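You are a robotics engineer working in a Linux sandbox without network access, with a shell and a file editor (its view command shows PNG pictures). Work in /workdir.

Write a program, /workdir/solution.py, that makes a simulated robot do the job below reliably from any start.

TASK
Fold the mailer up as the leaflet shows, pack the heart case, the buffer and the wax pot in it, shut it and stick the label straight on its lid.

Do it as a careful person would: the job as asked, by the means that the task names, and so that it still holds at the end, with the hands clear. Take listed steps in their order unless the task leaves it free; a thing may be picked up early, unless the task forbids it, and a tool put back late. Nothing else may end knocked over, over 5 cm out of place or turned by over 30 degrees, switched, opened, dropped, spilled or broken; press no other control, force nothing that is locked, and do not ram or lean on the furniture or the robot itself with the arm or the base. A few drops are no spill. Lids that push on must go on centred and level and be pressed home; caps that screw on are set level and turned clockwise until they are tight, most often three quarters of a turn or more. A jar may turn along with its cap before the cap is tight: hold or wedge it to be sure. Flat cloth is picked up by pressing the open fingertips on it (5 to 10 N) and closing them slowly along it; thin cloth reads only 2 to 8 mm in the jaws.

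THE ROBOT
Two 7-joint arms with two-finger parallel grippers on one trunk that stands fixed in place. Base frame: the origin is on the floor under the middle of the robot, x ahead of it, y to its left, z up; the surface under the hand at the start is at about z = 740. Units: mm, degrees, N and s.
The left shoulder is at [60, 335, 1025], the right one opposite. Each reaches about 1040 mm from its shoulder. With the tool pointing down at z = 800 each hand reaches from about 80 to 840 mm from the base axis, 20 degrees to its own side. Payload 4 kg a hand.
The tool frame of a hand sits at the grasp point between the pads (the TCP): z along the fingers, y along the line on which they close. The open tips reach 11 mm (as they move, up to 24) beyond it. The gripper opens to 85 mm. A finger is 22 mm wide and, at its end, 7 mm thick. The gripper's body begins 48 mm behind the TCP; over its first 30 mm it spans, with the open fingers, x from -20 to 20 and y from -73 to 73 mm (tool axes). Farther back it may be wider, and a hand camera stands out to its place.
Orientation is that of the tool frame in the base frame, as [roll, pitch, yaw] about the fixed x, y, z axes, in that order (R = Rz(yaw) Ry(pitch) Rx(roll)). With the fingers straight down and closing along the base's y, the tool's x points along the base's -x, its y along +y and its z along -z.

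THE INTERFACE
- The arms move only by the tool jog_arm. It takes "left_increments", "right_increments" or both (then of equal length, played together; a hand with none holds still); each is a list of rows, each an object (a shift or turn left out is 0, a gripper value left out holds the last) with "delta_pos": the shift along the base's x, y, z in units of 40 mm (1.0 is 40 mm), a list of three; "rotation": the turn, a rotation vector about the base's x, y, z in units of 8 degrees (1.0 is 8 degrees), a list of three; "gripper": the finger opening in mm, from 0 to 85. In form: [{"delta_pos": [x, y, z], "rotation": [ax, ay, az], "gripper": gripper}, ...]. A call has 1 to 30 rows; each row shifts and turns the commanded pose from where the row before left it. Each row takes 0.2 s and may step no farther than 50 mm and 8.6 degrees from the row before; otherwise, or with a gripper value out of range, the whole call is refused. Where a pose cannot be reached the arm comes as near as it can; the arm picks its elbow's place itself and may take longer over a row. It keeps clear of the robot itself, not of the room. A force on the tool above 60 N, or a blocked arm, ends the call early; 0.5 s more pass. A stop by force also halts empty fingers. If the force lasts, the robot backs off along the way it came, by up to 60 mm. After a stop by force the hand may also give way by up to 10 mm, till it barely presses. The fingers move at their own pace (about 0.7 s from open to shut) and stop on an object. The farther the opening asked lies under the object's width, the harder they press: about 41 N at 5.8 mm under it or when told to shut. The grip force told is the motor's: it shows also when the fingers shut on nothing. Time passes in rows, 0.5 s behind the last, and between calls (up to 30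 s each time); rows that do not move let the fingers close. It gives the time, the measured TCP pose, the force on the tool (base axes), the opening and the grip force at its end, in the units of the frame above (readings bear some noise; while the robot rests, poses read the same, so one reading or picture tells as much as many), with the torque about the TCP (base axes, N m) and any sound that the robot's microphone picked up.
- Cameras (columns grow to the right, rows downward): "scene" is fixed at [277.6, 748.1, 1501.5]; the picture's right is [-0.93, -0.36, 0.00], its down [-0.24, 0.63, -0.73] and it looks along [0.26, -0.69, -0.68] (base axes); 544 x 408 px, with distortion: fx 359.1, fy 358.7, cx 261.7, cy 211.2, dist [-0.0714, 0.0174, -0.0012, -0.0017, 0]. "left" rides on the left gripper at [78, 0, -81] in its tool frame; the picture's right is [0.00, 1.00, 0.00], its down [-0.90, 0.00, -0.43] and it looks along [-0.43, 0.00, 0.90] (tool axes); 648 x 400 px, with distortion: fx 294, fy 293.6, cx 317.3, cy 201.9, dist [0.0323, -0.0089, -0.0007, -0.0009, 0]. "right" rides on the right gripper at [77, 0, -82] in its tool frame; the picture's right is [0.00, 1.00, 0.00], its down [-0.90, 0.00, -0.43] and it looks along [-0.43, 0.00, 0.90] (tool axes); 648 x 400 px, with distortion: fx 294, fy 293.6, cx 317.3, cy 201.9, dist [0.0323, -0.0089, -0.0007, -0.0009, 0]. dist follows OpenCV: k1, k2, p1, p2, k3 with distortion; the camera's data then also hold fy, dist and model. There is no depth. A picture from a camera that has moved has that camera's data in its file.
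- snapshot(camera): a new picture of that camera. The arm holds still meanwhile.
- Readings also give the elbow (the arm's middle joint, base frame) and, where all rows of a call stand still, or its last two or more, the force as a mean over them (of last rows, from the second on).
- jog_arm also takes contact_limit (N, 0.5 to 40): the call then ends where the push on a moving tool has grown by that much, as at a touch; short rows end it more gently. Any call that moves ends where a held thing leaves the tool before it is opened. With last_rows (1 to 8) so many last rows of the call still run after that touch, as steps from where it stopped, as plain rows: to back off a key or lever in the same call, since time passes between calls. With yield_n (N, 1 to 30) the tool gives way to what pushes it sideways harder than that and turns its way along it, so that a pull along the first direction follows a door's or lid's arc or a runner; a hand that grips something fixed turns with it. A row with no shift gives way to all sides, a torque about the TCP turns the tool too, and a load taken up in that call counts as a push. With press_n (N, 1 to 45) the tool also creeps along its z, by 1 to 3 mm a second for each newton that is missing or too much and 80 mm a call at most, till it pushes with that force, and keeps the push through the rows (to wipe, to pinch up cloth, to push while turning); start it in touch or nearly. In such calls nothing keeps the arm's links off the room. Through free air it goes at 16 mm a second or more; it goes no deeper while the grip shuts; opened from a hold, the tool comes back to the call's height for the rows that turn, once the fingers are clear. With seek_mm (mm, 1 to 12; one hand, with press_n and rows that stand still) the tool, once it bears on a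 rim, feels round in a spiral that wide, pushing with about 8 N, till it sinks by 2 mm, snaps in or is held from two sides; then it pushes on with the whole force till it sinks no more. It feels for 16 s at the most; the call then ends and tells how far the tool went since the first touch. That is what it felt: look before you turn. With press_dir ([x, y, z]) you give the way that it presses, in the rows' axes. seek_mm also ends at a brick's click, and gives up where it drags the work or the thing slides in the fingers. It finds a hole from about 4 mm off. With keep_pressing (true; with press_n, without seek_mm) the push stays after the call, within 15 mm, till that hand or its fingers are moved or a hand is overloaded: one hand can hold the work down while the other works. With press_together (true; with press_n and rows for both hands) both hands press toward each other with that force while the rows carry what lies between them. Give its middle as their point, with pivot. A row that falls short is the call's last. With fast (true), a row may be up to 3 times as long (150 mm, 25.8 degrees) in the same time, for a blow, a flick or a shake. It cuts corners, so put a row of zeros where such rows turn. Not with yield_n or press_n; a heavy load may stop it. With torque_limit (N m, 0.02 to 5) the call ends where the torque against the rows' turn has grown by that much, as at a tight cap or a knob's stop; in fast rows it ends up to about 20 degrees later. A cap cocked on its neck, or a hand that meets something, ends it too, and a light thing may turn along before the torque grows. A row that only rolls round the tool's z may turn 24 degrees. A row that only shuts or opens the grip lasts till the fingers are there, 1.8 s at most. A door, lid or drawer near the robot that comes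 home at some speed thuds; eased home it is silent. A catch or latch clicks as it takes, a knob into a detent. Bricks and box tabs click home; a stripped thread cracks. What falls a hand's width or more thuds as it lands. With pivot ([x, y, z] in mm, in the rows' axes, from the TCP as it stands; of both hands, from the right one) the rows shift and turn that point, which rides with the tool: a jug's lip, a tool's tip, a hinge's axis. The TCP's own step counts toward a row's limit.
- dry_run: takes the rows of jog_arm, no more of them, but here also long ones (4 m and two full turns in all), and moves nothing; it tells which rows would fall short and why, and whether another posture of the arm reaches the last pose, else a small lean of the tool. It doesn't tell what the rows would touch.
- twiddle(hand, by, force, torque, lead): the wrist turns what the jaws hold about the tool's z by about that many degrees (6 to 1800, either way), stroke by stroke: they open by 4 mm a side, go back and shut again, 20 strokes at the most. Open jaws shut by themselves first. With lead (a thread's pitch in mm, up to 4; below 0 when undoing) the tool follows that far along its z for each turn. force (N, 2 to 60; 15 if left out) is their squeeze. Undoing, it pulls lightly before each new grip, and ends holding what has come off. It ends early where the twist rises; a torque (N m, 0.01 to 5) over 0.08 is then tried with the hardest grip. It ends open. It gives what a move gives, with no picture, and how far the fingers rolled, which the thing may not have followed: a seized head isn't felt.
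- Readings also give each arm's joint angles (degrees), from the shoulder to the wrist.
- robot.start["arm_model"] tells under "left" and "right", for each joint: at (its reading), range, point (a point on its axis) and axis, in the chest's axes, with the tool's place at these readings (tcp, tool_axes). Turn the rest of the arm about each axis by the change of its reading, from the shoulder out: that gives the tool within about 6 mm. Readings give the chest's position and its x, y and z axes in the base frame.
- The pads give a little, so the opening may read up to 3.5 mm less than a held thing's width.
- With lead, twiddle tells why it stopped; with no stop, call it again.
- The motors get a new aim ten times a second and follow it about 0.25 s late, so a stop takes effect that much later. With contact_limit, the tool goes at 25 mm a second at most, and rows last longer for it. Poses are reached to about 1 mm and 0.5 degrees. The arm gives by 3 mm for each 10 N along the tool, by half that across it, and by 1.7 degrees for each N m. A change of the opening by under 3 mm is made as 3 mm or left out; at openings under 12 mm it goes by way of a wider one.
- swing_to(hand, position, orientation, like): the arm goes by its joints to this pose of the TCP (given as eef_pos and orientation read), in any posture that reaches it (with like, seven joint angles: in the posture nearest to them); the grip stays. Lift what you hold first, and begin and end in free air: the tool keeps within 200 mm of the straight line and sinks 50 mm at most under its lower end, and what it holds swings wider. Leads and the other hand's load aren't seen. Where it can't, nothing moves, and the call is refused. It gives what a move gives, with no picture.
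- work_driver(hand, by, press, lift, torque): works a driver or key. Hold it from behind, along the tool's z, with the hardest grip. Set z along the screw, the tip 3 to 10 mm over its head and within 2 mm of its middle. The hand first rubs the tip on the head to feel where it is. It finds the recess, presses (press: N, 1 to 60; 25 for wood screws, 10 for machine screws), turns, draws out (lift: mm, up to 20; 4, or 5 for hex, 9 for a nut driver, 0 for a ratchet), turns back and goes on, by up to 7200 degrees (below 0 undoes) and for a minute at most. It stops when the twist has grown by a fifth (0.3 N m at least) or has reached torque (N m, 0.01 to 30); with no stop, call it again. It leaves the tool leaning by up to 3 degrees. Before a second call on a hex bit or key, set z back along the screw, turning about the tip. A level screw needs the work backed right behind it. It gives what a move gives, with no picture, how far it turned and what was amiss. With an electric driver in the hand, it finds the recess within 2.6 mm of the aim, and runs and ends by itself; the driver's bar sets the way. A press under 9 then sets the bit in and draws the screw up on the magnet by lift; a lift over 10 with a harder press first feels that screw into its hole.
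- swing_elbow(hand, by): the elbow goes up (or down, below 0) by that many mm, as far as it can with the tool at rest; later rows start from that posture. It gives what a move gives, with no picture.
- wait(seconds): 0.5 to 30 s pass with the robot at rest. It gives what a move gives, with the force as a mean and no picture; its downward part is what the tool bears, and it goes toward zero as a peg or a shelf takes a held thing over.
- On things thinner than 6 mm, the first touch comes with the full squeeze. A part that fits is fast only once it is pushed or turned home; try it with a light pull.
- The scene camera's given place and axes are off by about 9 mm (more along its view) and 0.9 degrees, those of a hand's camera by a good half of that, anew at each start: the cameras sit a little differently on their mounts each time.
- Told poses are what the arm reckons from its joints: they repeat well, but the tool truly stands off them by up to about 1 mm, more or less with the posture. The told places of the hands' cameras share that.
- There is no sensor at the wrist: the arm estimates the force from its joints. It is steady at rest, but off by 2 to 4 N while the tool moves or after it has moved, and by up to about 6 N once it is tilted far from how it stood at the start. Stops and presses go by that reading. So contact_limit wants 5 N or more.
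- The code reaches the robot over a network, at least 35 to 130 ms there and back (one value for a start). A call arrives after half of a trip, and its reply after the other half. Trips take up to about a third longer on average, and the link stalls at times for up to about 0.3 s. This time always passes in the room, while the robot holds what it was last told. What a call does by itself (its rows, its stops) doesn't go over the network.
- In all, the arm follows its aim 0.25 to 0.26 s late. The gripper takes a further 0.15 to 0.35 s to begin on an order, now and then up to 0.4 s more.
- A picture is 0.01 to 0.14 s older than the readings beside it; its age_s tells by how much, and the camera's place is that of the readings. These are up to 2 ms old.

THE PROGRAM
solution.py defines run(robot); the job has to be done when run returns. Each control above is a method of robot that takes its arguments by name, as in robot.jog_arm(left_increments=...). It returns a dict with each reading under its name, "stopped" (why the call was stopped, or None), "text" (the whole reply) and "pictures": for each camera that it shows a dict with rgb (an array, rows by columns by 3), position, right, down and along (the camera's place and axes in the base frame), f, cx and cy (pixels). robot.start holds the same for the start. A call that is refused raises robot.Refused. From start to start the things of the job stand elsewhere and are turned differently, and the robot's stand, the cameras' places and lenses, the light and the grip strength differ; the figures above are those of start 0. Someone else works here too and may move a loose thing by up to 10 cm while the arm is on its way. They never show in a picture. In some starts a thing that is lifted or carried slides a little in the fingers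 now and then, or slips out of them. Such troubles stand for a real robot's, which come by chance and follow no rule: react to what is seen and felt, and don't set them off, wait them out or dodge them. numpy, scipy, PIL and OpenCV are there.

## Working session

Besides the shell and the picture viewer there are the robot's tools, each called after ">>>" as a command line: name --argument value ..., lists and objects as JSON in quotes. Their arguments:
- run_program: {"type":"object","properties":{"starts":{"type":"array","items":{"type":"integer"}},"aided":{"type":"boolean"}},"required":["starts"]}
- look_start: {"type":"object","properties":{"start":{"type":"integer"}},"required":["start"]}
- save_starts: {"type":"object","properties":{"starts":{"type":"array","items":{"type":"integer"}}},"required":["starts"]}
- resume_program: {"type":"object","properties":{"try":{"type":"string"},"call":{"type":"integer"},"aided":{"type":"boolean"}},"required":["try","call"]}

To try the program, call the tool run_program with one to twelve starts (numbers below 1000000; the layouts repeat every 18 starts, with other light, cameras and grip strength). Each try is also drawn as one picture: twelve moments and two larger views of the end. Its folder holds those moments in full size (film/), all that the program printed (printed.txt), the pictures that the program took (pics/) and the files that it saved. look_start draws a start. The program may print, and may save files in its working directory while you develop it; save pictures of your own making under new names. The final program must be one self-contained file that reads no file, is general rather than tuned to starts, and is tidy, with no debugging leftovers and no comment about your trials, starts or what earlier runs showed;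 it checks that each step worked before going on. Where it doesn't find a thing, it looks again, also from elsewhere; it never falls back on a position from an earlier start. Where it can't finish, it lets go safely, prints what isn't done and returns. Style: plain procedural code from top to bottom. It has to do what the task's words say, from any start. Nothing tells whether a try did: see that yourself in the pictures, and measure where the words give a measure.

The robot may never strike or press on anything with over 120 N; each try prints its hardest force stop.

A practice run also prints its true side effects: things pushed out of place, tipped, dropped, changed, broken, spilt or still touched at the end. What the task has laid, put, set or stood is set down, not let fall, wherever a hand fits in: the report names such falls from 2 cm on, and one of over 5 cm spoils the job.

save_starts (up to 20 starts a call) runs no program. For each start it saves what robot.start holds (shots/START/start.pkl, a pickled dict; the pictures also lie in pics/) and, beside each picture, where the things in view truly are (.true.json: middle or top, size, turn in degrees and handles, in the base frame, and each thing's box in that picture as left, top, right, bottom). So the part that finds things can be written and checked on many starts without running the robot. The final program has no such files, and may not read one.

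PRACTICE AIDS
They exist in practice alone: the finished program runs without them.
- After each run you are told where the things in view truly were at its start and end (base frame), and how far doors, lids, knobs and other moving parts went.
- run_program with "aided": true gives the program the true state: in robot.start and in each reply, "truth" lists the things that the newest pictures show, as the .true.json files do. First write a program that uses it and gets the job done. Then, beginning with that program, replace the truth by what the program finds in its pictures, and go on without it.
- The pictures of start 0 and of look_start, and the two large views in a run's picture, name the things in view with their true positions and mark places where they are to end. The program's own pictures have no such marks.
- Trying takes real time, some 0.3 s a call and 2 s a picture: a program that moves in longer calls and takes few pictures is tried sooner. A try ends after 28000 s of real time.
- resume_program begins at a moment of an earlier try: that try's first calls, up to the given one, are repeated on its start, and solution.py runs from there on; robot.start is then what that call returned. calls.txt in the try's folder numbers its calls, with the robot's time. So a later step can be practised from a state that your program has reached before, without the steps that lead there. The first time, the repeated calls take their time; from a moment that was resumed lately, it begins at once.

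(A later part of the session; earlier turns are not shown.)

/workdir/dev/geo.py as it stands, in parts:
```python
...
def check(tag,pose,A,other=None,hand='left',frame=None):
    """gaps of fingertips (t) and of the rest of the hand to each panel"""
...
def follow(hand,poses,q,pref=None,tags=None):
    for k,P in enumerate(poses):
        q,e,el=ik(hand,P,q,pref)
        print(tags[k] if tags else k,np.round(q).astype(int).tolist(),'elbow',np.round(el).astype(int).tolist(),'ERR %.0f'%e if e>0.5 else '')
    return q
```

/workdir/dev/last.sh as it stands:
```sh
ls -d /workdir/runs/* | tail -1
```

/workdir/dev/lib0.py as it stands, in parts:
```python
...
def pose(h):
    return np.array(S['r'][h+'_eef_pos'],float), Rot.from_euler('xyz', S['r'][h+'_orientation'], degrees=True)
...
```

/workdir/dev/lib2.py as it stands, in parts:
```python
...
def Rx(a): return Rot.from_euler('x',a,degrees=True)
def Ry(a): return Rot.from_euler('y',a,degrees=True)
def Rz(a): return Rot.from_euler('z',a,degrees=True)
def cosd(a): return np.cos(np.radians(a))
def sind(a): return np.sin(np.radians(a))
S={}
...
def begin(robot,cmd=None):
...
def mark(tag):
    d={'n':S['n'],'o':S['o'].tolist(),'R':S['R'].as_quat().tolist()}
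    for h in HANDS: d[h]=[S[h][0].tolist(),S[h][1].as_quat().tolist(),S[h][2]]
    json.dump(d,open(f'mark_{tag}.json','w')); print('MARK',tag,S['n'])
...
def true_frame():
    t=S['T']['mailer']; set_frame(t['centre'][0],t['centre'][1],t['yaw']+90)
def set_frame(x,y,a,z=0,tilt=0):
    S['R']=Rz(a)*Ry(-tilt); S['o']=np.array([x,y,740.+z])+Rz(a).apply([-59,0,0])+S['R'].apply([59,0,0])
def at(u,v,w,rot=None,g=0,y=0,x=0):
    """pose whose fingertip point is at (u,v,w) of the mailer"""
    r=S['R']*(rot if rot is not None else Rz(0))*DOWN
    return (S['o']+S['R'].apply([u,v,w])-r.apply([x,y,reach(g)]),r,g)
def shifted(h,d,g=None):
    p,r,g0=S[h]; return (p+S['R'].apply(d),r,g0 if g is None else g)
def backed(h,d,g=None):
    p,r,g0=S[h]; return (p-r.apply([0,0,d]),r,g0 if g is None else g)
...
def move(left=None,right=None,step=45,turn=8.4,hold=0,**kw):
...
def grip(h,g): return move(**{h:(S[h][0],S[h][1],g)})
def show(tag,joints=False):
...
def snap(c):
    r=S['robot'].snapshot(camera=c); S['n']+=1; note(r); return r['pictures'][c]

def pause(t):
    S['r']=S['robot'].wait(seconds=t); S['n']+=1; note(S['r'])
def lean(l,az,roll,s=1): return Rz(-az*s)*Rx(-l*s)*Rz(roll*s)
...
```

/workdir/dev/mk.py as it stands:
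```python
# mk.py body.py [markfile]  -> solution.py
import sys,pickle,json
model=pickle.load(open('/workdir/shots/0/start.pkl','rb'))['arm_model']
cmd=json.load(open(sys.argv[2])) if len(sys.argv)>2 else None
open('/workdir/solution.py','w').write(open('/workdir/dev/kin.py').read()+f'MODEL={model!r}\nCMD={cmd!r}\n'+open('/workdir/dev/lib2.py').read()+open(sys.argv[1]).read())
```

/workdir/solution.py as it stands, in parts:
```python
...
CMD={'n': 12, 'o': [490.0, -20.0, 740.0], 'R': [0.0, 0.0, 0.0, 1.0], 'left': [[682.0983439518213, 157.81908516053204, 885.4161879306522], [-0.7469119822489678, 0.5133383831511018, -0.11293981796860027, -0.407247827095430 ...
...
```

```bash
cd /workdir; cat > dev/g5.py <<'EOF'
exec(open('/workdir/dev/geo.py').read())
set_frame(490,-20,0)
def turned(pose,pivot,rot):
    p,r,g=pose; c=S['o']+S['R'].apply(pivot); q=S['R']*rot*S['R'].inv()
    return (c+q.apply(p-c),q*r,g)
def rolled(rho,pv=-149):
    R0,o0=S['R'],S['o']; p=np.array([0,pv,3.35])
    S['R']=R0*Rx(rho); S['o']=o0+R0.apply(p-Rx(rho).apply(p)); return R0,o0
def backpush(th,rho,l,az,roll,d=52,v=74,off=13):
    p=np.array([59+d*cosd(th)+off*sind(th),v,1.35+d*sind(th)-off*cosd(th)]); c=np.array([0,-149,3.35])
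    return at(*(c+Rx(rho).apply(p-c)),lean(l,az,roll))
import sys
for name,path in {'a':[(-15,30,62,12,90),(0,30,62,12,90),(15,28,62,14,95),(30,24,62,16,110),(45,18,62,18,130),(60,10,62,20,155),(75,0,60,20,180),(90,0,55,20,180),(110,0,52,15,180),(130,0,50,10,180)],
   'b':[(-15,32,64,15,120),(0,32,64,15,120),(15,32,64,17,130),(30,30,62,19,140),(45,25,60,20,155),(60,17,58,20,170),(75,8,56,20,180),(90,0,54,20,180),(110,0,52,15,180),(130,0,50,10,180)],
   'c':[(-20,33,65,18,180),(0,33,65,18,180),(15,33,65,18,180),(30,33,65,18,180),(45,28,63,18,180),(60,20,61,18,180),(75,10,58,18,180),(90,0,55,18,180),(110,0,52,15,180),(130,0,50,10,180)]}.items():
    print('--',name); P=[]
    for th,rho,l,az,roll in path:
        p=backpush(th,rho,l,az,roll); P.append(p)
        R0,o0=rolled(rho); check(f'th{th}',p,{'front':90,'feL':85,'back':max(th,0),'lid':min(0,95-th)}); S['R'],S['o']=R0,o0
    follow('left',P[::3],[-30,87,-73,84,27,55,120 if path[0][4]<100 else 30])
EOF
python dev/g5.py
```

```text
-- a
th-15: beL t16/6 wingL t26/5 | low 90 wrist 598
th0: back t0/1@[7,-4,20] beL t5/-6@[12,-11,60] wingL t15/-7@[9,-40,70] | low 101 wrist 603
th15: back t0/1@[5,8,20] beL t4/-9@[9,25,52] wingL t14/3@[9,-25,52] | low 106 wrist 615
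th30: back t-2/-1@[5,8,20] beL t3/-9@[-9,32,61] | low 104 wrist 623
th45: back t-1/-1@[5,8,20] beL t4/-4@[-9,25,52] wingL t16/-2@[84,0,125] | low 92 wrist 627
th60: back t-1/-1@[-5,8,20] lid t8/6 beL t4/-5@[-12,10,45] wingL t13/-9@[9,25,52] | low 63 wrist 629
th75: back t1/2@[-5,8,20] lid t7/5 beL t7/4@[-5,8,28] wingL t13/-10@[-9,40,70] | low 36 wrist 618
th90: back t2/6 lid t8/7 wingL t13/4@[-9,25,52] | low 50 wrist 597
th110: back t3/9 | low 56 wrist 553
th130: back t3/10 wingL t15/3@[-48,10,120] | low 51 wrist 511
0 [-27, 84, -70, 70, 10, 57, 93] elbow [430, 526, 1072] 
1 [-22, 82, -66, 64, 4, 64, 77] elbow [442, 495, 1091] 
2 [-19, 78, -47, 65, -11, 65, 23] elbow [446, 472, 1114] 
3 [-23, 66, -46, 92, -14, 40, 18] elbow [408, 487, 1203] 
-- b
th-15: beL t15/-1@[9,40,70] | low 93 wrist 615
th0: back t0/1@[5,8,20] beL t3/-9@[9,25,52] | low 104 wrist 620
th15: back t-0/1@[5,8,20] beL t3/-7@[9,25,52] | low 113 wrist 631
th30: back t-0/1@[5,8,20] beL t4/-9@[-9,25,52] | low 116 wrist 638
th45: back t-0/1@[-5,8,20] beL t3/-4@[-9,25,52] wingL t15/3@[9,25,52] | low 110 wrist 635
th60: back t-1/-0@[-5,8,20] beL t4/-5@[-12,10,45] wingL t14/-8@[9,32,61] | low 94 wrist 624
th75: back t1/2@[-5,8,20] lid t8/5 beL t7/2@[-12,10,45] wingL t13/-8@[-9,40,70] | low 74 wrist 611
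th90: back t2/6 lid t7/7 wingL t13/4@[-9,25,52] | low 52 wrist 596
th110: back t3/9 | low 56 wrist 553
th130: back t3/10 wingL t15/3@[-48,10,120] | low 51 wrist 511
0 [-26, 94, -86, 66, 28, 66, 53] elbow [432, 525, 1005] 
1 [-21, 88, -82, 59, 22, 71, 36] elbow [449, 489, 1046] 
2 [-23, 83, -70, 67, 16, 65, 2] elbow [439, 505, 1082] 
3 [-30, 76, -65, 92, 19, 40, -8] elbow [407, 543, 1130] 
-- c
th-20: beL t18/-9@[-9,40,70] | low 77 wrist 629
th0: back t-1/0@[5,8,20] beL t4/-6@[-9,25,52] wingL t16/5 | low 91 wrist 636
th15: back t1/2@[-5,8,20] beL t4/-7@[-9,25,52] | low 103 wrist 637
th30: back t1/3@[-5,8,20] beL t4/-9@[-9,25,52] wingL t15/6 | low 114 wrist 635
th45: back t-0/1@[-5,8,20] beL t4/-8@[-9,25,52] wingL t15/-0@[9,40,70] | low 113 wrist 628
th60: back t-0/1@[-5,8,20] beL t5/-4@[-12,10,45] wingL t16/-9@[9,55,89] | low 100 wrist 617
th75: back t1/2@[-5,8,20] lid t8/6 beL t6/-1@[-12,10,45] wingL t14/-9@[-9,48,80] | low 78 wrist 603
th90: back t1/6 lid t7/7 beL t7/7 wingL t13/3@[-9,25,52] | low 50 wrist 588
th110: back t3/9 | low 56 wrist 553
th130: back t3/10 wingL t15/3@[-48,10,120] | low 51 wrist 511
0 [-23, 87, -71, 62, 9, 67, 7] elbow [442, 505, 1054] 
1 [-20, 84, -72, 60, 8, 68, 3] elbow [448, 485, 1075] 
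2 [-24, 82, -68, 69, 12, 62, 3] elbow [435, 511, 1088] 
3 [-30, 75, -63, 92, 15, 40, -5] elbow [408, 538, 1140] 
```

```bash
cd /workdir; cat > dev/s8.py <<'EOF'
def turned(pose,pivot,rot):
    p,r,g=pose; c=S['o']+S['R'].apply(pivot); q=S['R']*rot*S['R'].inv()
    return (c+q.apply(p-c),q*r,g)
def jaw(pose,g): return (pose[0],pose[1],g)
HOLD=Rx(12)*Rz(-90)
def holder(rho=0,t=0):
    return turned(turned(at(-59,-25,42,HOLD),[-59,0,1.35],Ry(t)),[0,-149,3.35],Rx(rho))
def take_front(u=-65):
    move(right=[at(u,-37,100,HOLD,g=54)])
    move(right=at(u,-25,44,HOLD,g=54),step=30)
    move(right=holder(),hold=2); show('grip',1)
def drag(x,y,a):
    move(left=[shifted('left',[0,10,40]),at(0,200,110,lean(50,0,180))],right=[at(-85,-20,105,g=54)])
    take_front()
    set_frame(x,y,a,z=2); p2=holder(); set_frame(x,y,a)
    move(right=[p2,holder()],step=20,turn=5); show('dragged',1)
def backpush(th,rho,l,az=18,d=48,v=80,off=13):
    p=np.array([59+d*cosd(th)+off*sind(th),v,1.35+d*sind(th)-off*cosd(th)]); c=np.array([0,-149,3.35])
    return at(*(c+Rx(rho).apply(p-c)),lean(l,az,180))
def back_wall():
    move(left=[at(90,230,90,lean(60,12,180)),backpush(-25,33,65,v=200)],right=holder()); show('ready',1)
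    move(right=[holder(11),holder(22),holder(33)],turn=6); show('rolled',1)
    move(left=backpush(-25,33,65),step=30)
    move(left=[backpush(th,33,65) for th in(0,15,30)],step=15); show('30')
    P=[(45,28,63),(60,20,61),(75,10,58),(90,0,55)]
    move(left=[backpush(*p) for p in P],right=[holder(p[1]) for p in P],step=18); show('90',1)
    move(left=[backpush(105,0,53,15),backpush(120,0,51,12),backpush(133,0,50,10)],right=[holder(0,-4),holder(0,-12)],step=15); show('133',1)
    pause(5); show('held')
    move(left=[backpush(110,0,53,15),backpush(85,0,56),backpush(60,0,58,off=20),backpush(60,0,58,off=25,v=200)],right=[holder(0,-12),holder()],step=30); show('free')
def ear(s,e,th,roll,out=0,D=38):
    off=11*abs(cosd(th))+4.5*sind(th)+1.35+out
    return at(e*(59-D*sind(th)+off*cosd(th)),s*(95+D*cosd(th)+off*sind(th)),16,lean(50,0,roll,s))
def fold_ear(s,e,roll):
    h='left' if s>0 else 'right'
    move(**{h:[at(e*100,s*185,30,lean(50,0,roll,s)),ear(s,e,0,roll,26)]})
    move(**{h:[ear(s,e,th,roll) for th in(10,30,50,70,90,110,130,145,160)]},step=14,hold=8); show('ear160')
    move(**{h:[ear(s,e,th,roll,3) for th in(130,100,70)]+[at(e*20,s*185,40,lean(50,0,roll,s))]},step=30); show('ear free')
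def ear_grip(b,g=0,up=0,rho=0):
    p=turned(at(33,95,37+up,Ry(-30)*Rz(180),g=0),[59,0,1.35],Ry(90-b))
    return jaw(turned(p,[0,98,0],Rx(-rho)),g)
def hold_back(b=69):
    move(left=[at(30,190,120,lean(30,0,270)),at(35,98,125,Ry(b-98)*Rz(180),g=44)]); show('over',1)
    move(left=ear_grip(b,44),step=30)
    grip('left',0); show('pinched')
    move(left=[ear_grip(x) for x in(b+8,b+16,92)],step=8,turn=5); show('upright',1)
    move(left=ear_grip(92,up=-9),step=5); show('pressed')
    grip('right',44); move(right=backed('right',65)); show('R off')
def flap(s,A,B,l,g,u=-12,psi=0,D=42):
    gam=A+2*B; roll=180 if s>0 else 0; tilt=18*min(1,A/90)*(s>0)
    c=np.array([98,1.35])+75*np.array([cosd(A),sind(A)])+7*np.array([cosd(A+B),sind(A+B)])
    p=c+D*np.array([cosd(gam),sind(gam)])+(2+(3*cosd(psi)+11*sind(psi))*abs(sind(gam)))*np.array([sind(gam),-cosd(gam)])
    if g is None:
        run=(98+2*(psi==0)-p[0])/cosd(psi); g=run/cosd(l)-3.5; u=u+run*sind(psi)
    return at(u,s*p[0],p[1],Ry(-tilt)*Rz(s*psi)*lean(l,0,roll,s),g=g,y=g/2+3.5)
def right_side():
    s=-1
    move(right=[at(-12,-285,40,lean(53,0,0,s)),at(-12,-280,16,lean(53,0,0,s))],left=[ear_grip(92,up=-6),ear_grip(92,up=-6,rho=11)]); show('rolled',1)
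    move(right=at(-12,-226,16,lean(53,0,0,s)),step=30)
    move(right=flap(s,20,0,53,0),left=ear_grip(92,up=-9),turn=4); show('under')
    move(right=[flap(s,*a) for a in[(32,1,53,0),(45,2,52,0),(60,4,50,0),(75,6,45,0),(90,8,40,0)]],step=20); show('A90',1)
    move(right=[flap(s,*a) for a in[(90,13,33,14,-17,8),(90,18,27,28,-22,16),(90,23,22,42,-27,24),(90,28,18,56,-32,32),(90,33,15,68,-36,39),(90,39,15,74,-36,45),(90,45,15,None,-88,45)]],step=20); show('B45',1); mark('B45'); snap('scene')
    move(right=flap(s,90,45,15,None,-62,45),step=8); show('front in')
    move(right=[flap(s,90,B,l,None,-62,45) for B,l in[(51,14),(56,12),(62,10),(68,8)]],step=20); show('B68')
    move(right=[flap(s,90,B,l,None,-62,45) for B,l in[(74,6),(80,4),(85,2)]],step=20); show('B85')
    move(right=flap(s,90,90,0,None,-62,45)); show('B90')
    grip('right',12); show('pinch',1)
    grip('right',36); show('open')
def run(robot):
    begin(robot,CMD); true_frame()
    try:
        drag(490,-20,0); mark('dragged')
        fold_ear(1,-1,180); mark('fe')
        back_wall(); mark('back')
        move(left=at(110,215,60,lean(50,0,215)))
        fold_ear(1,1,360); mark('be')
        hold_back(); mark('hold')
        move(right=at(-100,-185,110,lean(50,0,0,-1)))
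        fold_ear(-1,-1,0); fold_ear(-1,1,0); mark('ears')
        right_side(); mark('right'); snap('scene')
    except Halt: pass
    print('real',time.time()-S['t0'])
EOF
python dev/mk.py dev/s8.py runs/017_start0/mark_front.json
```

```text
(no output)
```

>>> resume_program --try "017_start0" --call 7 --aided true

```text
start 0: the program ran to its end; ended at 128 s after 47 calls; force stops 0; side effects: none; picture: runs/026_start0/film.png
truly, at the start (base frame, mm): mailer middle [517.0, -25.0, 741.0], turned -106.0 degrees; heart case middle [440.0, 416.0, 748.0], turned 170.0 degrees; mailer inside top [520.0, -26.0, 743.0], turned -106.0 degrees; buffer middle [646.0, 325.0, 748.0], turned 115.0 degrees; wax pot middle [730.0, 192.0, 748.0], turned 25.0 degrees; label middle [691.0, -386.0, 815.0], turned -65.0 degrees; mailer right outer wall middle [478.0, -155.0, 741.0], turned to -0.0 degrees (shut 90.0, open 0.0); mailer right wall top middle [467.0, -194.0, 741.0], turned to 0.0 degrees (shut 90.0, open 0.0); mailer right back ear middle [573.0, -168.0, 741.0], turned to 0.0 degrees (shut 90.0, open 0.0); mailer right inner wall middle [455.0, -233.0, 741.0], turned to 0.0 degrees (shut 90.0, open 0.0); mailer right front ear middle [391.0, -114.0, 741.0], turned to -0.0 degrees (shut 90.0, open 0.0); mailer back wall middle [609.0, -52.0, 741.0], turned to -0.0 degrees (shut 90.0, open 0.0); mailer right lid wing middle [667.0, -189.0, 741.0], turned to 0.0 degrees (shut 90.0, open 0.0); mailer left front ear middle [460.0, 119.0, 741.0], turned to -0.0 degrees (shut 90.0, open 0.0); mailer front wall middle [424.0, 2.0, 741.0], turned to -0.0 degrees (shut 90.0, open 0.0); mailer lid middle [700.0, -79.0, 741.0], turned to -0.0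 degrees (shut 90.0, open 0.0)
truly, at the end (base frame, mm): mailer middle [536.0, 64.0, 744.0], turned -68.0 degrees; heart case middle [440.0, 416.0, 748.0], turned 170.0 degrees; mailer inside top [540.0, 66.0, 745.0], turned -68.0 degrees; buffer middle [646.0, 325.0, 748.0], turned 115.0 degrees; wax pot middle [757.0, 216.0, 748.0], turned 2.0 degrees; label middle [691.0, -386.0, 815.0], turned -65.0 degrees; mailer front wall middle [465.0, 36.0, 779.0], turned to 59.4 degrees (shut 90.0, open 0.0); mailer right front ear middle [509.0, -77.0, 778.0], turned to -3.0 degrees (shut 90.0, open 0.0); mailer left front ear middle [451.0, 137.0, 791.0], turned to 81.0 degrees (shut 90.0, open 0.0); mailer back wall middle [626.0, 100.0, 745.0], turned to 8.2 degrees (shut 90.0, open 0.0); mailer left outer wall middle [486.0, 191.0, 744.0], turned to 0.0 degrees (shut 90.0, open 0.0); mailer left back ear middle [581.0, 205.0, 763.0], turned to 43.3 degrees (shut 90.0, open 0.0); mailer right outer wall middle [586.0, -62.0, 744.0], turned to 0.0 degrees (shut 90.0, open 0.0); mailer left wall top middle [471.0, 229.0, 744.0], turned to 0.0 degrees (shut 90.0, open 0.0); mailer right wall top middle [601.0, -100.0, 744.0], turned to 2.4 degrees (shut 90.0, open 0.0); mailer right back ear middle [669.0, -14.0, 746.0], turned to 1.3 degrees (shut 90.0, open 0.0)
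truly, parts that move: mailer right outer wall turns from 90 (shut) to 0 (open) degrees: -0 at the start, -0 to 2.6 on the way, 0 at the end; mailer right wall top turns from 90 (shut) to 0 (open) degrees: 0 at the start, -0.2 to 17.8 on the way, 2.4 at the end; mailer right back ear turns from 90 (shut) to 0 (open) degrees: 0 at the start, 0 to 1.3 on the way, 1.3 at the end; mailer right inner wall turns from 90 (shut) to 0 (open) degrees: 0 at the start, -1.2 to 1 on the way, -1.2 at the end; mailer right front ear turns from 90 (shut) to 0 (open) degrees: -0 at the start, -4.2 to -0 on the way, -3 at the end; mailer back wall turns from 90 (shut) to 0 (open) degrees: -0 at the start, -0.8 to 13.9 on the way, 8.2 at the end; mailer right lid wing turns from 90 (shut) to 0 (open) degrees: 0 at the start, 0 to 0 on the way, 0 at the end; mailer left front ear turns from 90 (shut) to 0 (open) degrees: -0 at the start, -2.1 to 157.6 on the way, 81 at the end
gap 216/312
      [518, 55, 749] 8.0 8 bw=8 fw=74 lbe=43 lfe=86 rwt=5
#40 t108 ear160: L[31.6,92.8,27.6] g0.0 F[3,2,-3] R[33.8,-63.8,16.4] g0.0 F[-2,-1,1] gap 117/260
      [517, 55, 747] 8.0 5 bw=8 fw=74 lbe=43 lfe=86 rbe=1 riw=-1 rwt=2
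#41 t110 ear free: L[31.5,92.6,27.5] g0.0 F[2,2,-3] R[20.0,-184.8,40.6] g0.0 F[0,0,0] gap 219/327
      [517, 55, 747] 8.0 5 bw=8 fw=74 lbe=43 lfe=86 riw=-1 rwt=2
MARK ears 41
#42 t112 rolled: L[31.2,99.4,30.3] g0.0 F[2,3,-4] R[-12.2,-279.7,16.4] g0.0 F[0,0,1] gap 338/399
      [64, 45, 42, 127, 41, -24, -87][200, 62, 1317] [-68, 96, -83, 97, 46, 62, 166][206, -723, 984]
      [517, 55, 744] 8.0 3 bw=8 fw=75 lbe=43 lfe=82 rbe=1 riw=-1
#44 t114 under: L[31.5,93.7,27.6] g0.0 F[-1,1,-4] R[-12.3,-216.9,38.7] g0.0 F[-2,1,0] gap 249/348
      [517, 55, 749] 8.0 7 bw=8 fw=74 lbe=43 lfe=81 riw=-1 rwt=2
#45 t116 A90: L[31.6,93.1,27.6] g0.0 F[-1,1,-4] R[-12.1,-92.3,122.9] g0.0 F[0,1,1] gap 119/190
      [67, 45, 37, 120, 43, -4, -89][182, 55, 1319] [-42, 69, -83, 109, 46, 43, 130][340, -602, 1182]
      [517, 55, 749] 8.0 7 bw=8 fw=74 lbe=43 lfe=81 riw=-1 rwt=2
#46 t120 B45: L[31.5,93.3,27.5] g0.0 F[0,0,-3] R[-65.6,-75.7,74.6] g65.1 F[-1,1,1] gap 72/82
      [67, 45, 37, 120, 43, -4, -89][182, 55, 1319] [-1, 34, -43, 121, 51, 26, 56][295, -342, 1374]
      [517, 55, 749] 8.0 7 bw=8 fw=74 lbe=43 lfe=81 riw=-1 rwt=2
MARK B45 46
#48 t121 front in: L[31.6,93.2,27.6] g0.0 F[0,0,-3] R[-39.3,-75.4,75.0] g65.1 F[-1,0,2] gap 66/88
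      [526, 53, 748] 13.0 6 bw=8 fw=75 lbe=43 lfe=81 riw=-1 rwt=2
#49 t123 B68: L[31.6,93.2,27.6] g0.0 F[0,0,-3] R[-42.1,-78.2,52.1] g57.2 F[0,0,2] gap 60/90
      [535, 63, 742] 20.0 0 bw=8 fw=51 lbe=43 lfe=81 rfe=-4 riw=-1 rwt=2
#50 t124 B85: L[31.6,93.2,27.6] g0.0 F[0,0,-3] R[-50.4,-86.3,37.8] g33.2 F[0,0,0] gap 64/95
      [536, 64, 744] 22.0 2 bw=8 fw=59 lbe=43 lfe=81 rbe=1 rfe=-3 rwt=2
#51 t126 B90: L[31.6,93.2,27.6] g0.0 F[0,0,-3] R[-53.4,-90.2,35.2] g23.1 F[-1,0,2] gap 62/96
      [536, 64, 744] 22.0 2 bw=8 fw=59 lbe=43 lfe=81 rbe=1 rfe=-3 rwt=2
#52 t127 pinch: L[31.6,93.2,27.6] g0.0 F[0,0,-3] R[-53.4,-90.1,34.8] g12.3 F[-1,0,2] gap 62/96
      [67, 45, 37, 120, 43, -4, -89][182, 55, 1319] [1, 46, -45, 106, 44, 47, 65][360, -331, 1320]
      [536, 64, 744] 22.0 2 bw=8 fw=59 lbe=43 lfe=81 rbe=1 rfe=-3 rwt=2
#53 t128 open: L[31.6,93.2,27.6] g0.0 F[0,0,-3] R[-53.4,-90.2,36.2] g36.3 F[-1,0,2] gap 62/96
      [536, 64, 744] 22.0 2 bw=8 fw=59 lbe=43 lfe=81 rbe=1 rfe=-3 rwt=2
MARK right 53
real 262.56961965560913
```

```bash
cd /workdir; cat $(sh dev/last.sh)/printed.txt | head -62
```

```text
#11 t31 grip: L[0.2,198.6,109.4] g0.0 F[1,2,-4] R[-58.4,-25.2,42.4] g2.9 F[1,3,3] gap 165/304
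      [-30, 64, -46, 76, -8, 65, 19][380, 526, 1216] [18, 39, -18, 105, 7, 29, 38][312, -254, 1353]
      [521, -24, 742] -14.0 0 fw=90 lfe=-2 rfe=-2
#12 t33 dragged: L[79.2,185.6,109.4] g0.0 F[2,1,-4] R[-58.9,-25.1,42.6] g2.9 F[-1,1,3] gap 192/316
      [-30, 64, -46, 76, -8, 65, 19][380, 526, 1216] [14, 39, -24, 108, 10, 30, 49][316, -274, 1354]
      [489, -17, 742] 0.0 0 fw=90 lfe=-2 rfe=-2
MARK dragged 12
#14 t41 ear160: L[-34.1,64.1,16.0] g0.0 F[4,4,-4] R[-60.4,-25.4,42.5] g2.9 F[-1,-1,6] gap 67/223
      [488, -17, 742] 0.0 0 fw=90 lfe=158 rfe=-2
#15 t43 ear free: L[-20.4,184.3,39.6] g0.0 F[2,1,-5] R[-59.9,-25.1,42.5] g2.9 F[-1,0,5] gap 165/326
      [488, -17, 742] 0.0 0 fw=90 lfe=86 rfe=-2
MARK fe 15
#16 t45 ready: L[96.4,160.9,164.5] g0.0 F[1,2,-4] R[-59.8,-25.1,42.6] g2.9 F[-2,0,6] gap 178/302
      [-29, 72, -52, 62, -13, 79, 20][405, 530, 1160] [14, 39, -24, 108, 10, 30, 49][317, -274, 1354]
      [488, -17, 742] 0.0 0 fw=90 lfe=86 rfe=-2
#17 t47 rolled: L[96.3,161.1,164.3] g0.0 F[1,2,-4] R[-58.7,-64.7,105.7] g2.9 F[0,5,8] gap 267/461
      [-29, 72, -52, 62, -13, 79, 20][404, 531, 1159] [-37, 53, -60, 119, 2, 20, 82][322, -537, 1281]
      [489, -41, 822] 0.0 29 fw=90 lfe=86 rfe=-2 row=3 rwt=18
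#19 t50 30: L[108.9,40.7,132.9] g0.0 F[4,10,-8] R[-55.6,-70.1,105.3] g4.0 F[-2,-7,4] ROT3 gap 184/386
      [496, -56, 821] -4.0 25 bw=13 fw=92 lbe=46 lfe=86 rfe=-2 row=2
#20 t52 90: L[72.8,75.8,53.9] g0.0 F[5,-3,4] R[-59.5,-24.2,44.3] g2.9 F[-2,0,6] gap 137/278
      [-21, 74, -48, 73, -10, 58, 21][434, 480, 1147] [12, 39, -25, 109, 8, 28, 52][316, -279, 1355]
      [489, -18, 743] 0.0 1 bw=4 fw=90 lbe=118 lfe=86 low=1 lid=-2 rfe=-2
#21 t53 133: L[35.1,79.2,44.8] g0.0 F[2,2,-4] R[-66.9,-24.3,42.2] g2.9 F[-1,0,3] gap 127/284
      [-24, 66, -47, 92, -12, 40, 18][408, 494, 1197] [27, 33, -11, 121, 15, 10, 42][264, -232, 1379]
      [490, -18, 742] 0.0 0 bw=14 fw=78 lbe=61 lfe=86 rfe=-2 rwt=5
#22 t58 held: L[35.2,79.0,44.9] g0.0 F[2,2,-4] R[-66.9,-24.3,42.1] g2.9 F[-1,0,3] gap 127/284
      [490, -18, 742] 0.0 0 bw=14 fw=78 lbe=60 lfe=86 rfe=-2 rwt=5
#23 t61 free: L[104.1,199.1,30.8] g0.0 F[2,0,-3] R[-58.4,-24.7,43.0] g3.3 F[1,0,3] gap 251/393
      [490, -19, 742] 0.0 0 bw=6 fw=90 lbe=43 lfe=86 rfe=-2 rwt=5
MARK back 23
#26 t73 ear160: L[31.8,62.9,15.8] g0.0 F[1,2,-4] R[-58.6,-24.9,43.1] g2.9 F[0,0,3] gap 97/234
      [490, -19, 742] 0.0 0 bw=6 fw=90 lbe=43 lfe=86 rfe=-2 rwt=5
#27 t76 ear free: L[18.8,183.3,39.1] g0.0 F[1,2,-4] R[-58.7,-24.9,43.1] g2.9 F[0,0,3] gap 175/333
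      [490, -19, 742] 0.0 0 bw=6 fw=90 lbe=43 lfe=86 rfe=-2 rwt=5
MARK be 27
#28 t81 over: L[34.5,97.0,125.5] g43.6 F[1,2,-2] R[-58.8,-25.0,43.0] g2.9 F[1,-1,2] gap 18/105
      [45, 28, 7, 113, 41, 22, -76][202, 197, 1398] [13, 39, -25, 108, 10, 29, 50][317, -277, 1354]
      [490, -19, 742] 0.0 0 bw=6 fw=90 lbe=43 lfe=86 rbe=1 rfe=-2 rwt=5
#30 t84 pinched: L[46.7,93.5,44.7] g0.0 F[0,0,-2] R[-58.8,-25.0,43.0] g2.9 F[0,-1,2] gap 35/93
      [489, -18, 742] 0.0 0 bw=7 fw=90 lbe=43 lfe=86 rfe=-2 rwt=5
#31 t86 upright: L[30.8,93.9,36.4] g0.0 F[2,1,-3] R[-58.8,-25.0,43.0] g2.9 F[0,-1,4] gap 6/72
      [66, 43, 35, 120, 41, -2, -86][184, 68, 1330] [13, 39, -25, 108, 10, 29, 50][317, -277, 1354]
      [489, -18, 742] 0.0 0 bw=7 fw=90 lbe=43 lfe=86 rfe=-2 rwt=5
#32 t86 pressed: L[31.6,92.4,27.6] g0.0 F[3,2,-2] R[-58.8,-25.2,43.0] g2.9 F[0,-2,6] gap 4/65
      [489, -19, 741] 0.0 0 bw=7 fw=90 lbe=43 lfe=86 rfe=-2 rwt=5
#34 t89 R off: L[31.6,92.6,27.6] g0.0 F[3,2,-2] R[-59.1,-38.9,108.1] g44.0 F[-2,1,0] gap 26/53
      [490, -18, 744] 0.0 3 bw=7 fw=76 lbe=43 lfe=85 rfe=-2 rwt=5
MARK hold 34
#37 t99 ear160: L[31.6,92.8,27.6] g0.0 F[3,2,-2] R[-34.4,-62.5,16.7] g0.0 F[-2,1,2] gap 110/229
      [515, 57, 745] 7.0 3 bw=8 fw=74 lbe=43 lfe=86 rwt=5
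#38 t101 ear free: L[31.6,92.8,27.6] g0.0 F[3,2,-3] R[-20.4,-184.3,40.7] g0.0 F[-1,1,0] gap 216/312
      [518, 55, 749] 8.0 8 bw=8 fw=74 lbe=43 lfe=86 rwt=5
#40 t108 ear160: L[31.6,92.8,27.6] g0.0 F[3,2,-3] R[33.8,-63.8,16.4] g0.0 F[-2,-1,1] gap 117/260
      [517, 55, 747] 8.0 5 bw=8 fw=74 lbe=43 lfe=86 rbe=1 riw=-1 rwt=2
#41 t110 ear free: L[31.5,92.6,27.5] g0.0 F[2,2,-3] R[20.0,-184.8,40.6] g0.0 F[0,0,0] gap 219/327
      [517, 55, 747] 8.0 5 bw=8 fw=74 lbe=43 lfe=86 riw=-1 rwt=2
MARK ears 41
#42 t112 rolled: L[31.2,99.4,30.3] g0.0 F[2,3,-4] R[-12.2,-279.7,16.4] g0.0 F[0,0,1] gap 338/399
      [64, 45, 42, 127, 41, -24, -87][200, 62, 1317] [-68, 96, -83, 97, 46, 62, 166][206, -723, 984]
      [517, 55, 744] 8.0 3 bw=8 fw=75 lbe=43 lfe=82 rbe=1 riw=-1
#44 t114 under: L[31.5,93.7,27.6] g0.0 F[-1,1,-4] R[-12.3,-216.9,38.7] g0.0 F[-2,1,0] gap 249/348
```

```bash
cd /workdir; ls dev runs; cat dev/lib2.py; cat dev/mk.py
```

```text
dev:
cam.py
e1.py
e2.py
e3.py
g1.py
g2.py
g3.py
g4.py
g5.py
geo.py
kin.py
last.sh
layouts.py
leaf.py
lib0.py
lib1.py
lib2.py
mk.py
mont.py
s1.py
s2.py
s3.py
s4.py
s5.py
s6.py
s7.py
s8.py

runs:
002_start0
003_start0
004_start0
005_start0
006_start0
007_start0
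008_start0
009_start0
010_start0
011_start0
012_start0
013_start0
013_start11
013_start2
013_start5
014_start0
015_start0
016_start0
017_start0
018_start0
019_start0
020_start0
021_start0
022_start0
023_start0
024_start0
025_start0
026_start0
import numpy as np, cv2, json, time
from scipy.spatial.transform import Rotation as Rot
HANDS=('left','right')
DOWN=Rot.from_matrix(np.diag([-1.,1,-1]))
def Rx(a): return Rot.from_euler('x',a,degrees=True)
def Ry(a): return Rot.from_euler('y',a,degrees=True)
def Rz(a): return Rot.from_euler('z',a,degrees=True)
def cosd(a): return np.cos(np.radians(a))
def sind(a): return np.sin(np.radians(a))
S={}
def reach(g): return np.sqrt(57**2-(g/2-6)**2)-32.7
def measured(h):
    return np.array(S['r'][h+'_eef_pos'],float), Rot.from_euler('xyz', S['r'][h+'_orientation'], degrees=True)
def begin(robot,cmd=None):
    S['robot']=robot; S['r']=robot.start; S['T']={}; S['t0']=time.time(); S['n']=0
    for h in HANDS:
        p,r=measured(h); g=S['r'][h+'_opening']
        S[h]=(p,r,min(85,max(0,round(g))))
    note(robot.start)
    S['model']=robot.start.get('arm_model',MODEL)
    if cmd:
        S['n']=cmd['n']; S['o']=np.array(cmd['o']); S['R']=Rot.from_quat(cmd['R'])
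        for h in HANDS: S[h]=(np.array(cmd[h][0]),Rot.from_quat(cmd[h][1]),cmd[h][2])
def mark(tag):
    d={'n':S['n'],'o':S['o'].tolist(),'R':S['R'].as_quat().tolist()}
    for h in HANDS: d[h]=[S[h][0].tolist(),S[h][1].as_quat().tolist(),S[h][2]]
    json.dump(d,open(f'mark_{tag}.json','w')); print('MARK',tag,S['n'])
def note(r):
    for t in r.get('truth',[]) or []: S['T'][t['name']]=t
    S['seen']=[t['name'] for t in r.get('truth',[]) or []]
def true_frame():
    t=S['T']['mailer']; set_frame(t['centre'][0],t['centre'][1],t['yaw']+90)
def set_frame(x,y,a,z=0,tilt=0):
    S['R']=Rz(a)*Ry(-tilt); S['o']=np.array([x,y,740.+z])+Rz(a).apply([-59,0,0])+S['R'].apply([59,0,0])
def at(u,v,w,rot=None,g=0,y=0,x=0):
    """pose whose fingertip point is at (u,v,w) of the mailer"""
    r=S['R']*(rot if rot is not None else Rz(0))*DOWN
    return (S['o']+S['R'].apply([u,v,w])-r.apply([x,y,reach(g)]),r,g)
def shifted(h,d,g=None):
    p,r,g0=S[h]; return (p+S['R'].apply(d),r,g0 if g is None else g)
def backed(h,d,g=None):
    p,r,g0=S[h]; return (p-r.apply([0,0,d]),r,g0 if g is None else g)
def tip(h):
    p,r=measured(h); g=S['r'][h+'_opening']
    return S['R'].inv().apply(p+r.apply([0,0,reach(g)])-S['o'])
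def move(left=None,right=None,step=45,turn=8.4,hold=0,**kw):
    paths={h:([w] if isinstance(w,tuple) else list(w)) for h,w in zip(HANDS,(left,right)) if w is not None}
    n=max(map(len,paths.values()))
    rows={h:[] for h in paths}
    for k in range(n):
        seg={}
        for h,w in paths.items():
            p1,r1,g1=w[min(k,len(w)-1)]; p0,r0,g0=S[h]
            seg[h]=(p1-p0,(r1*r0.inv()).as_rotvec(degrees=True),g1); S[h]=(p1,r1,g1)
        m=int(max(1,*[np.ceil(max(np.linalg.norm(d)/step,np.linalg.norm(a)/turn)-1e-6) for d,a,g in seg.values()]))
        for h,(d,a,g) in seg.items():
            rows[h]+=[{'delta_pos':(d/m/40).tolist(),'rotation':(a/m/8).tolist(),'gripper':float(g)}]*m
    for h in rows: rows[h]+=[{'gripper':float(S[h][2])}]*hold
    total=len(next(iter(rows.values())))
    for i in range(0,total,30):
        r=S['r']=S['robot'].jog_arm(**{h+'_increments':rows[h][i:i+30] for h in rows},**kw); S['n']+=1
        note(r)
        if r['stopped']:
            print('STOP',r['stopped'][:150])
            for h in rows: S[h]=(*measured(h),S[h][2])
            if 'contact_limit' not in kw: show('stopped'); raise Halt()
            break
        for h in rows:
            if i+30>=total and (np.linalg.norm(measured(h)[0]-S[h][0])>28 or np.degrees((measured(h)[1]*S[h][1].inv()).magnitude())>6):
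                show('FELL SHORT '+h,1); print(r['text']); raise Halt()
    return r
class Halt(Exception): pass
def grip(h,g): return move(**{h:(S[h][0],S[h][1],g)})
def show(tag,joints=False):
    r=S['r']
    s=f"#{S['n']} t{r['time_s']:.0f} {tag}:"
    for h in HANDS:
        s+=f" {h[0].upper()}{np.round(tip(h),1).tolist()} g{r[h+'_opening']:.1f} F{np.round(S['R'].inv().apply(r[h+'_wrist_force'])).astype(int).tolist()}"
        e=np.degrees((measured(h)[1]*S[h][1].inv()).magnitude())
        if e>2: s+=f' ROT{e:.0f}'
    print(s.replace(', ',','),'gap %.0f/%.0f'%clearance(S['model'],r))
    if joints: print('     ',*[str(np.round(r[h+'_joint angles']).astype(int).tolist())+str(np.round(r[h+'_elbow']).astype(int).tolist()) for h in HANDS])
    extra=[l for l in r['text'].split('\n') if not l.startswith(('left','right','chest','time_s','stopped','stops so'))]
    if extra: print('   ',' | '.join(extra)[:300])
    angles()
def angles():
    short=lambda n:''.join(w[0] for w in n.split()[1:]) if n not in('mailer lid',) else 'lid'
    if 'mailer' not in S['T']: return
    m=S['T']['mailer']
    print('     ',np.array(m['centre']).astype(int).tolist(),m['yaw']+90,m.get('tilt'),' '.join(f"{short(n)}={S['T'][n]['now']:.0f}" for n in sorted(S['seen']) if abs(S['T'][n].get('now',0))>1))
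def snap(c):
    r=S['robot'].snapshot(camera=c); S['n']+=1; note(r); return r['pictures'][c]

def pause(t):
    S['r']=S['robot'].wait(seconds=t); S['n']+=1; note(S['r'])
def lean(l,az,roll,s=1): return Rz(-az*s)*Rx(-l*s)*Rz(roll*s)
def swing(h,pose,like):
    p,r,g=pose
    S['r']=S['robot'].swing_to(hand=h,position=p.tolist(),orientation=r.as_euler('xyz',degrees=True).tolist(),like=like); S['n']+=1; note(S['r'])
    S[h]=(p,r,S[h][2])
# mk.py body.py [markfile]  -> solution.py
import sys,pickle,json
model=pickle.load(open('/workdir/shots/0/start.pkl','rb'))['arm_model']
cmd=json.load(open(sys.argv[2])) if len(sys.argv)>2 else None
open('/workdir/solution.py','w').write(open('/workdir/dev/kin.py').read()+f'MODEL={model!r}\nCMD={cmd!r}\n'+open('/workdir/dev/lib2.py').read()+open(sys.argv[1]).read())
```

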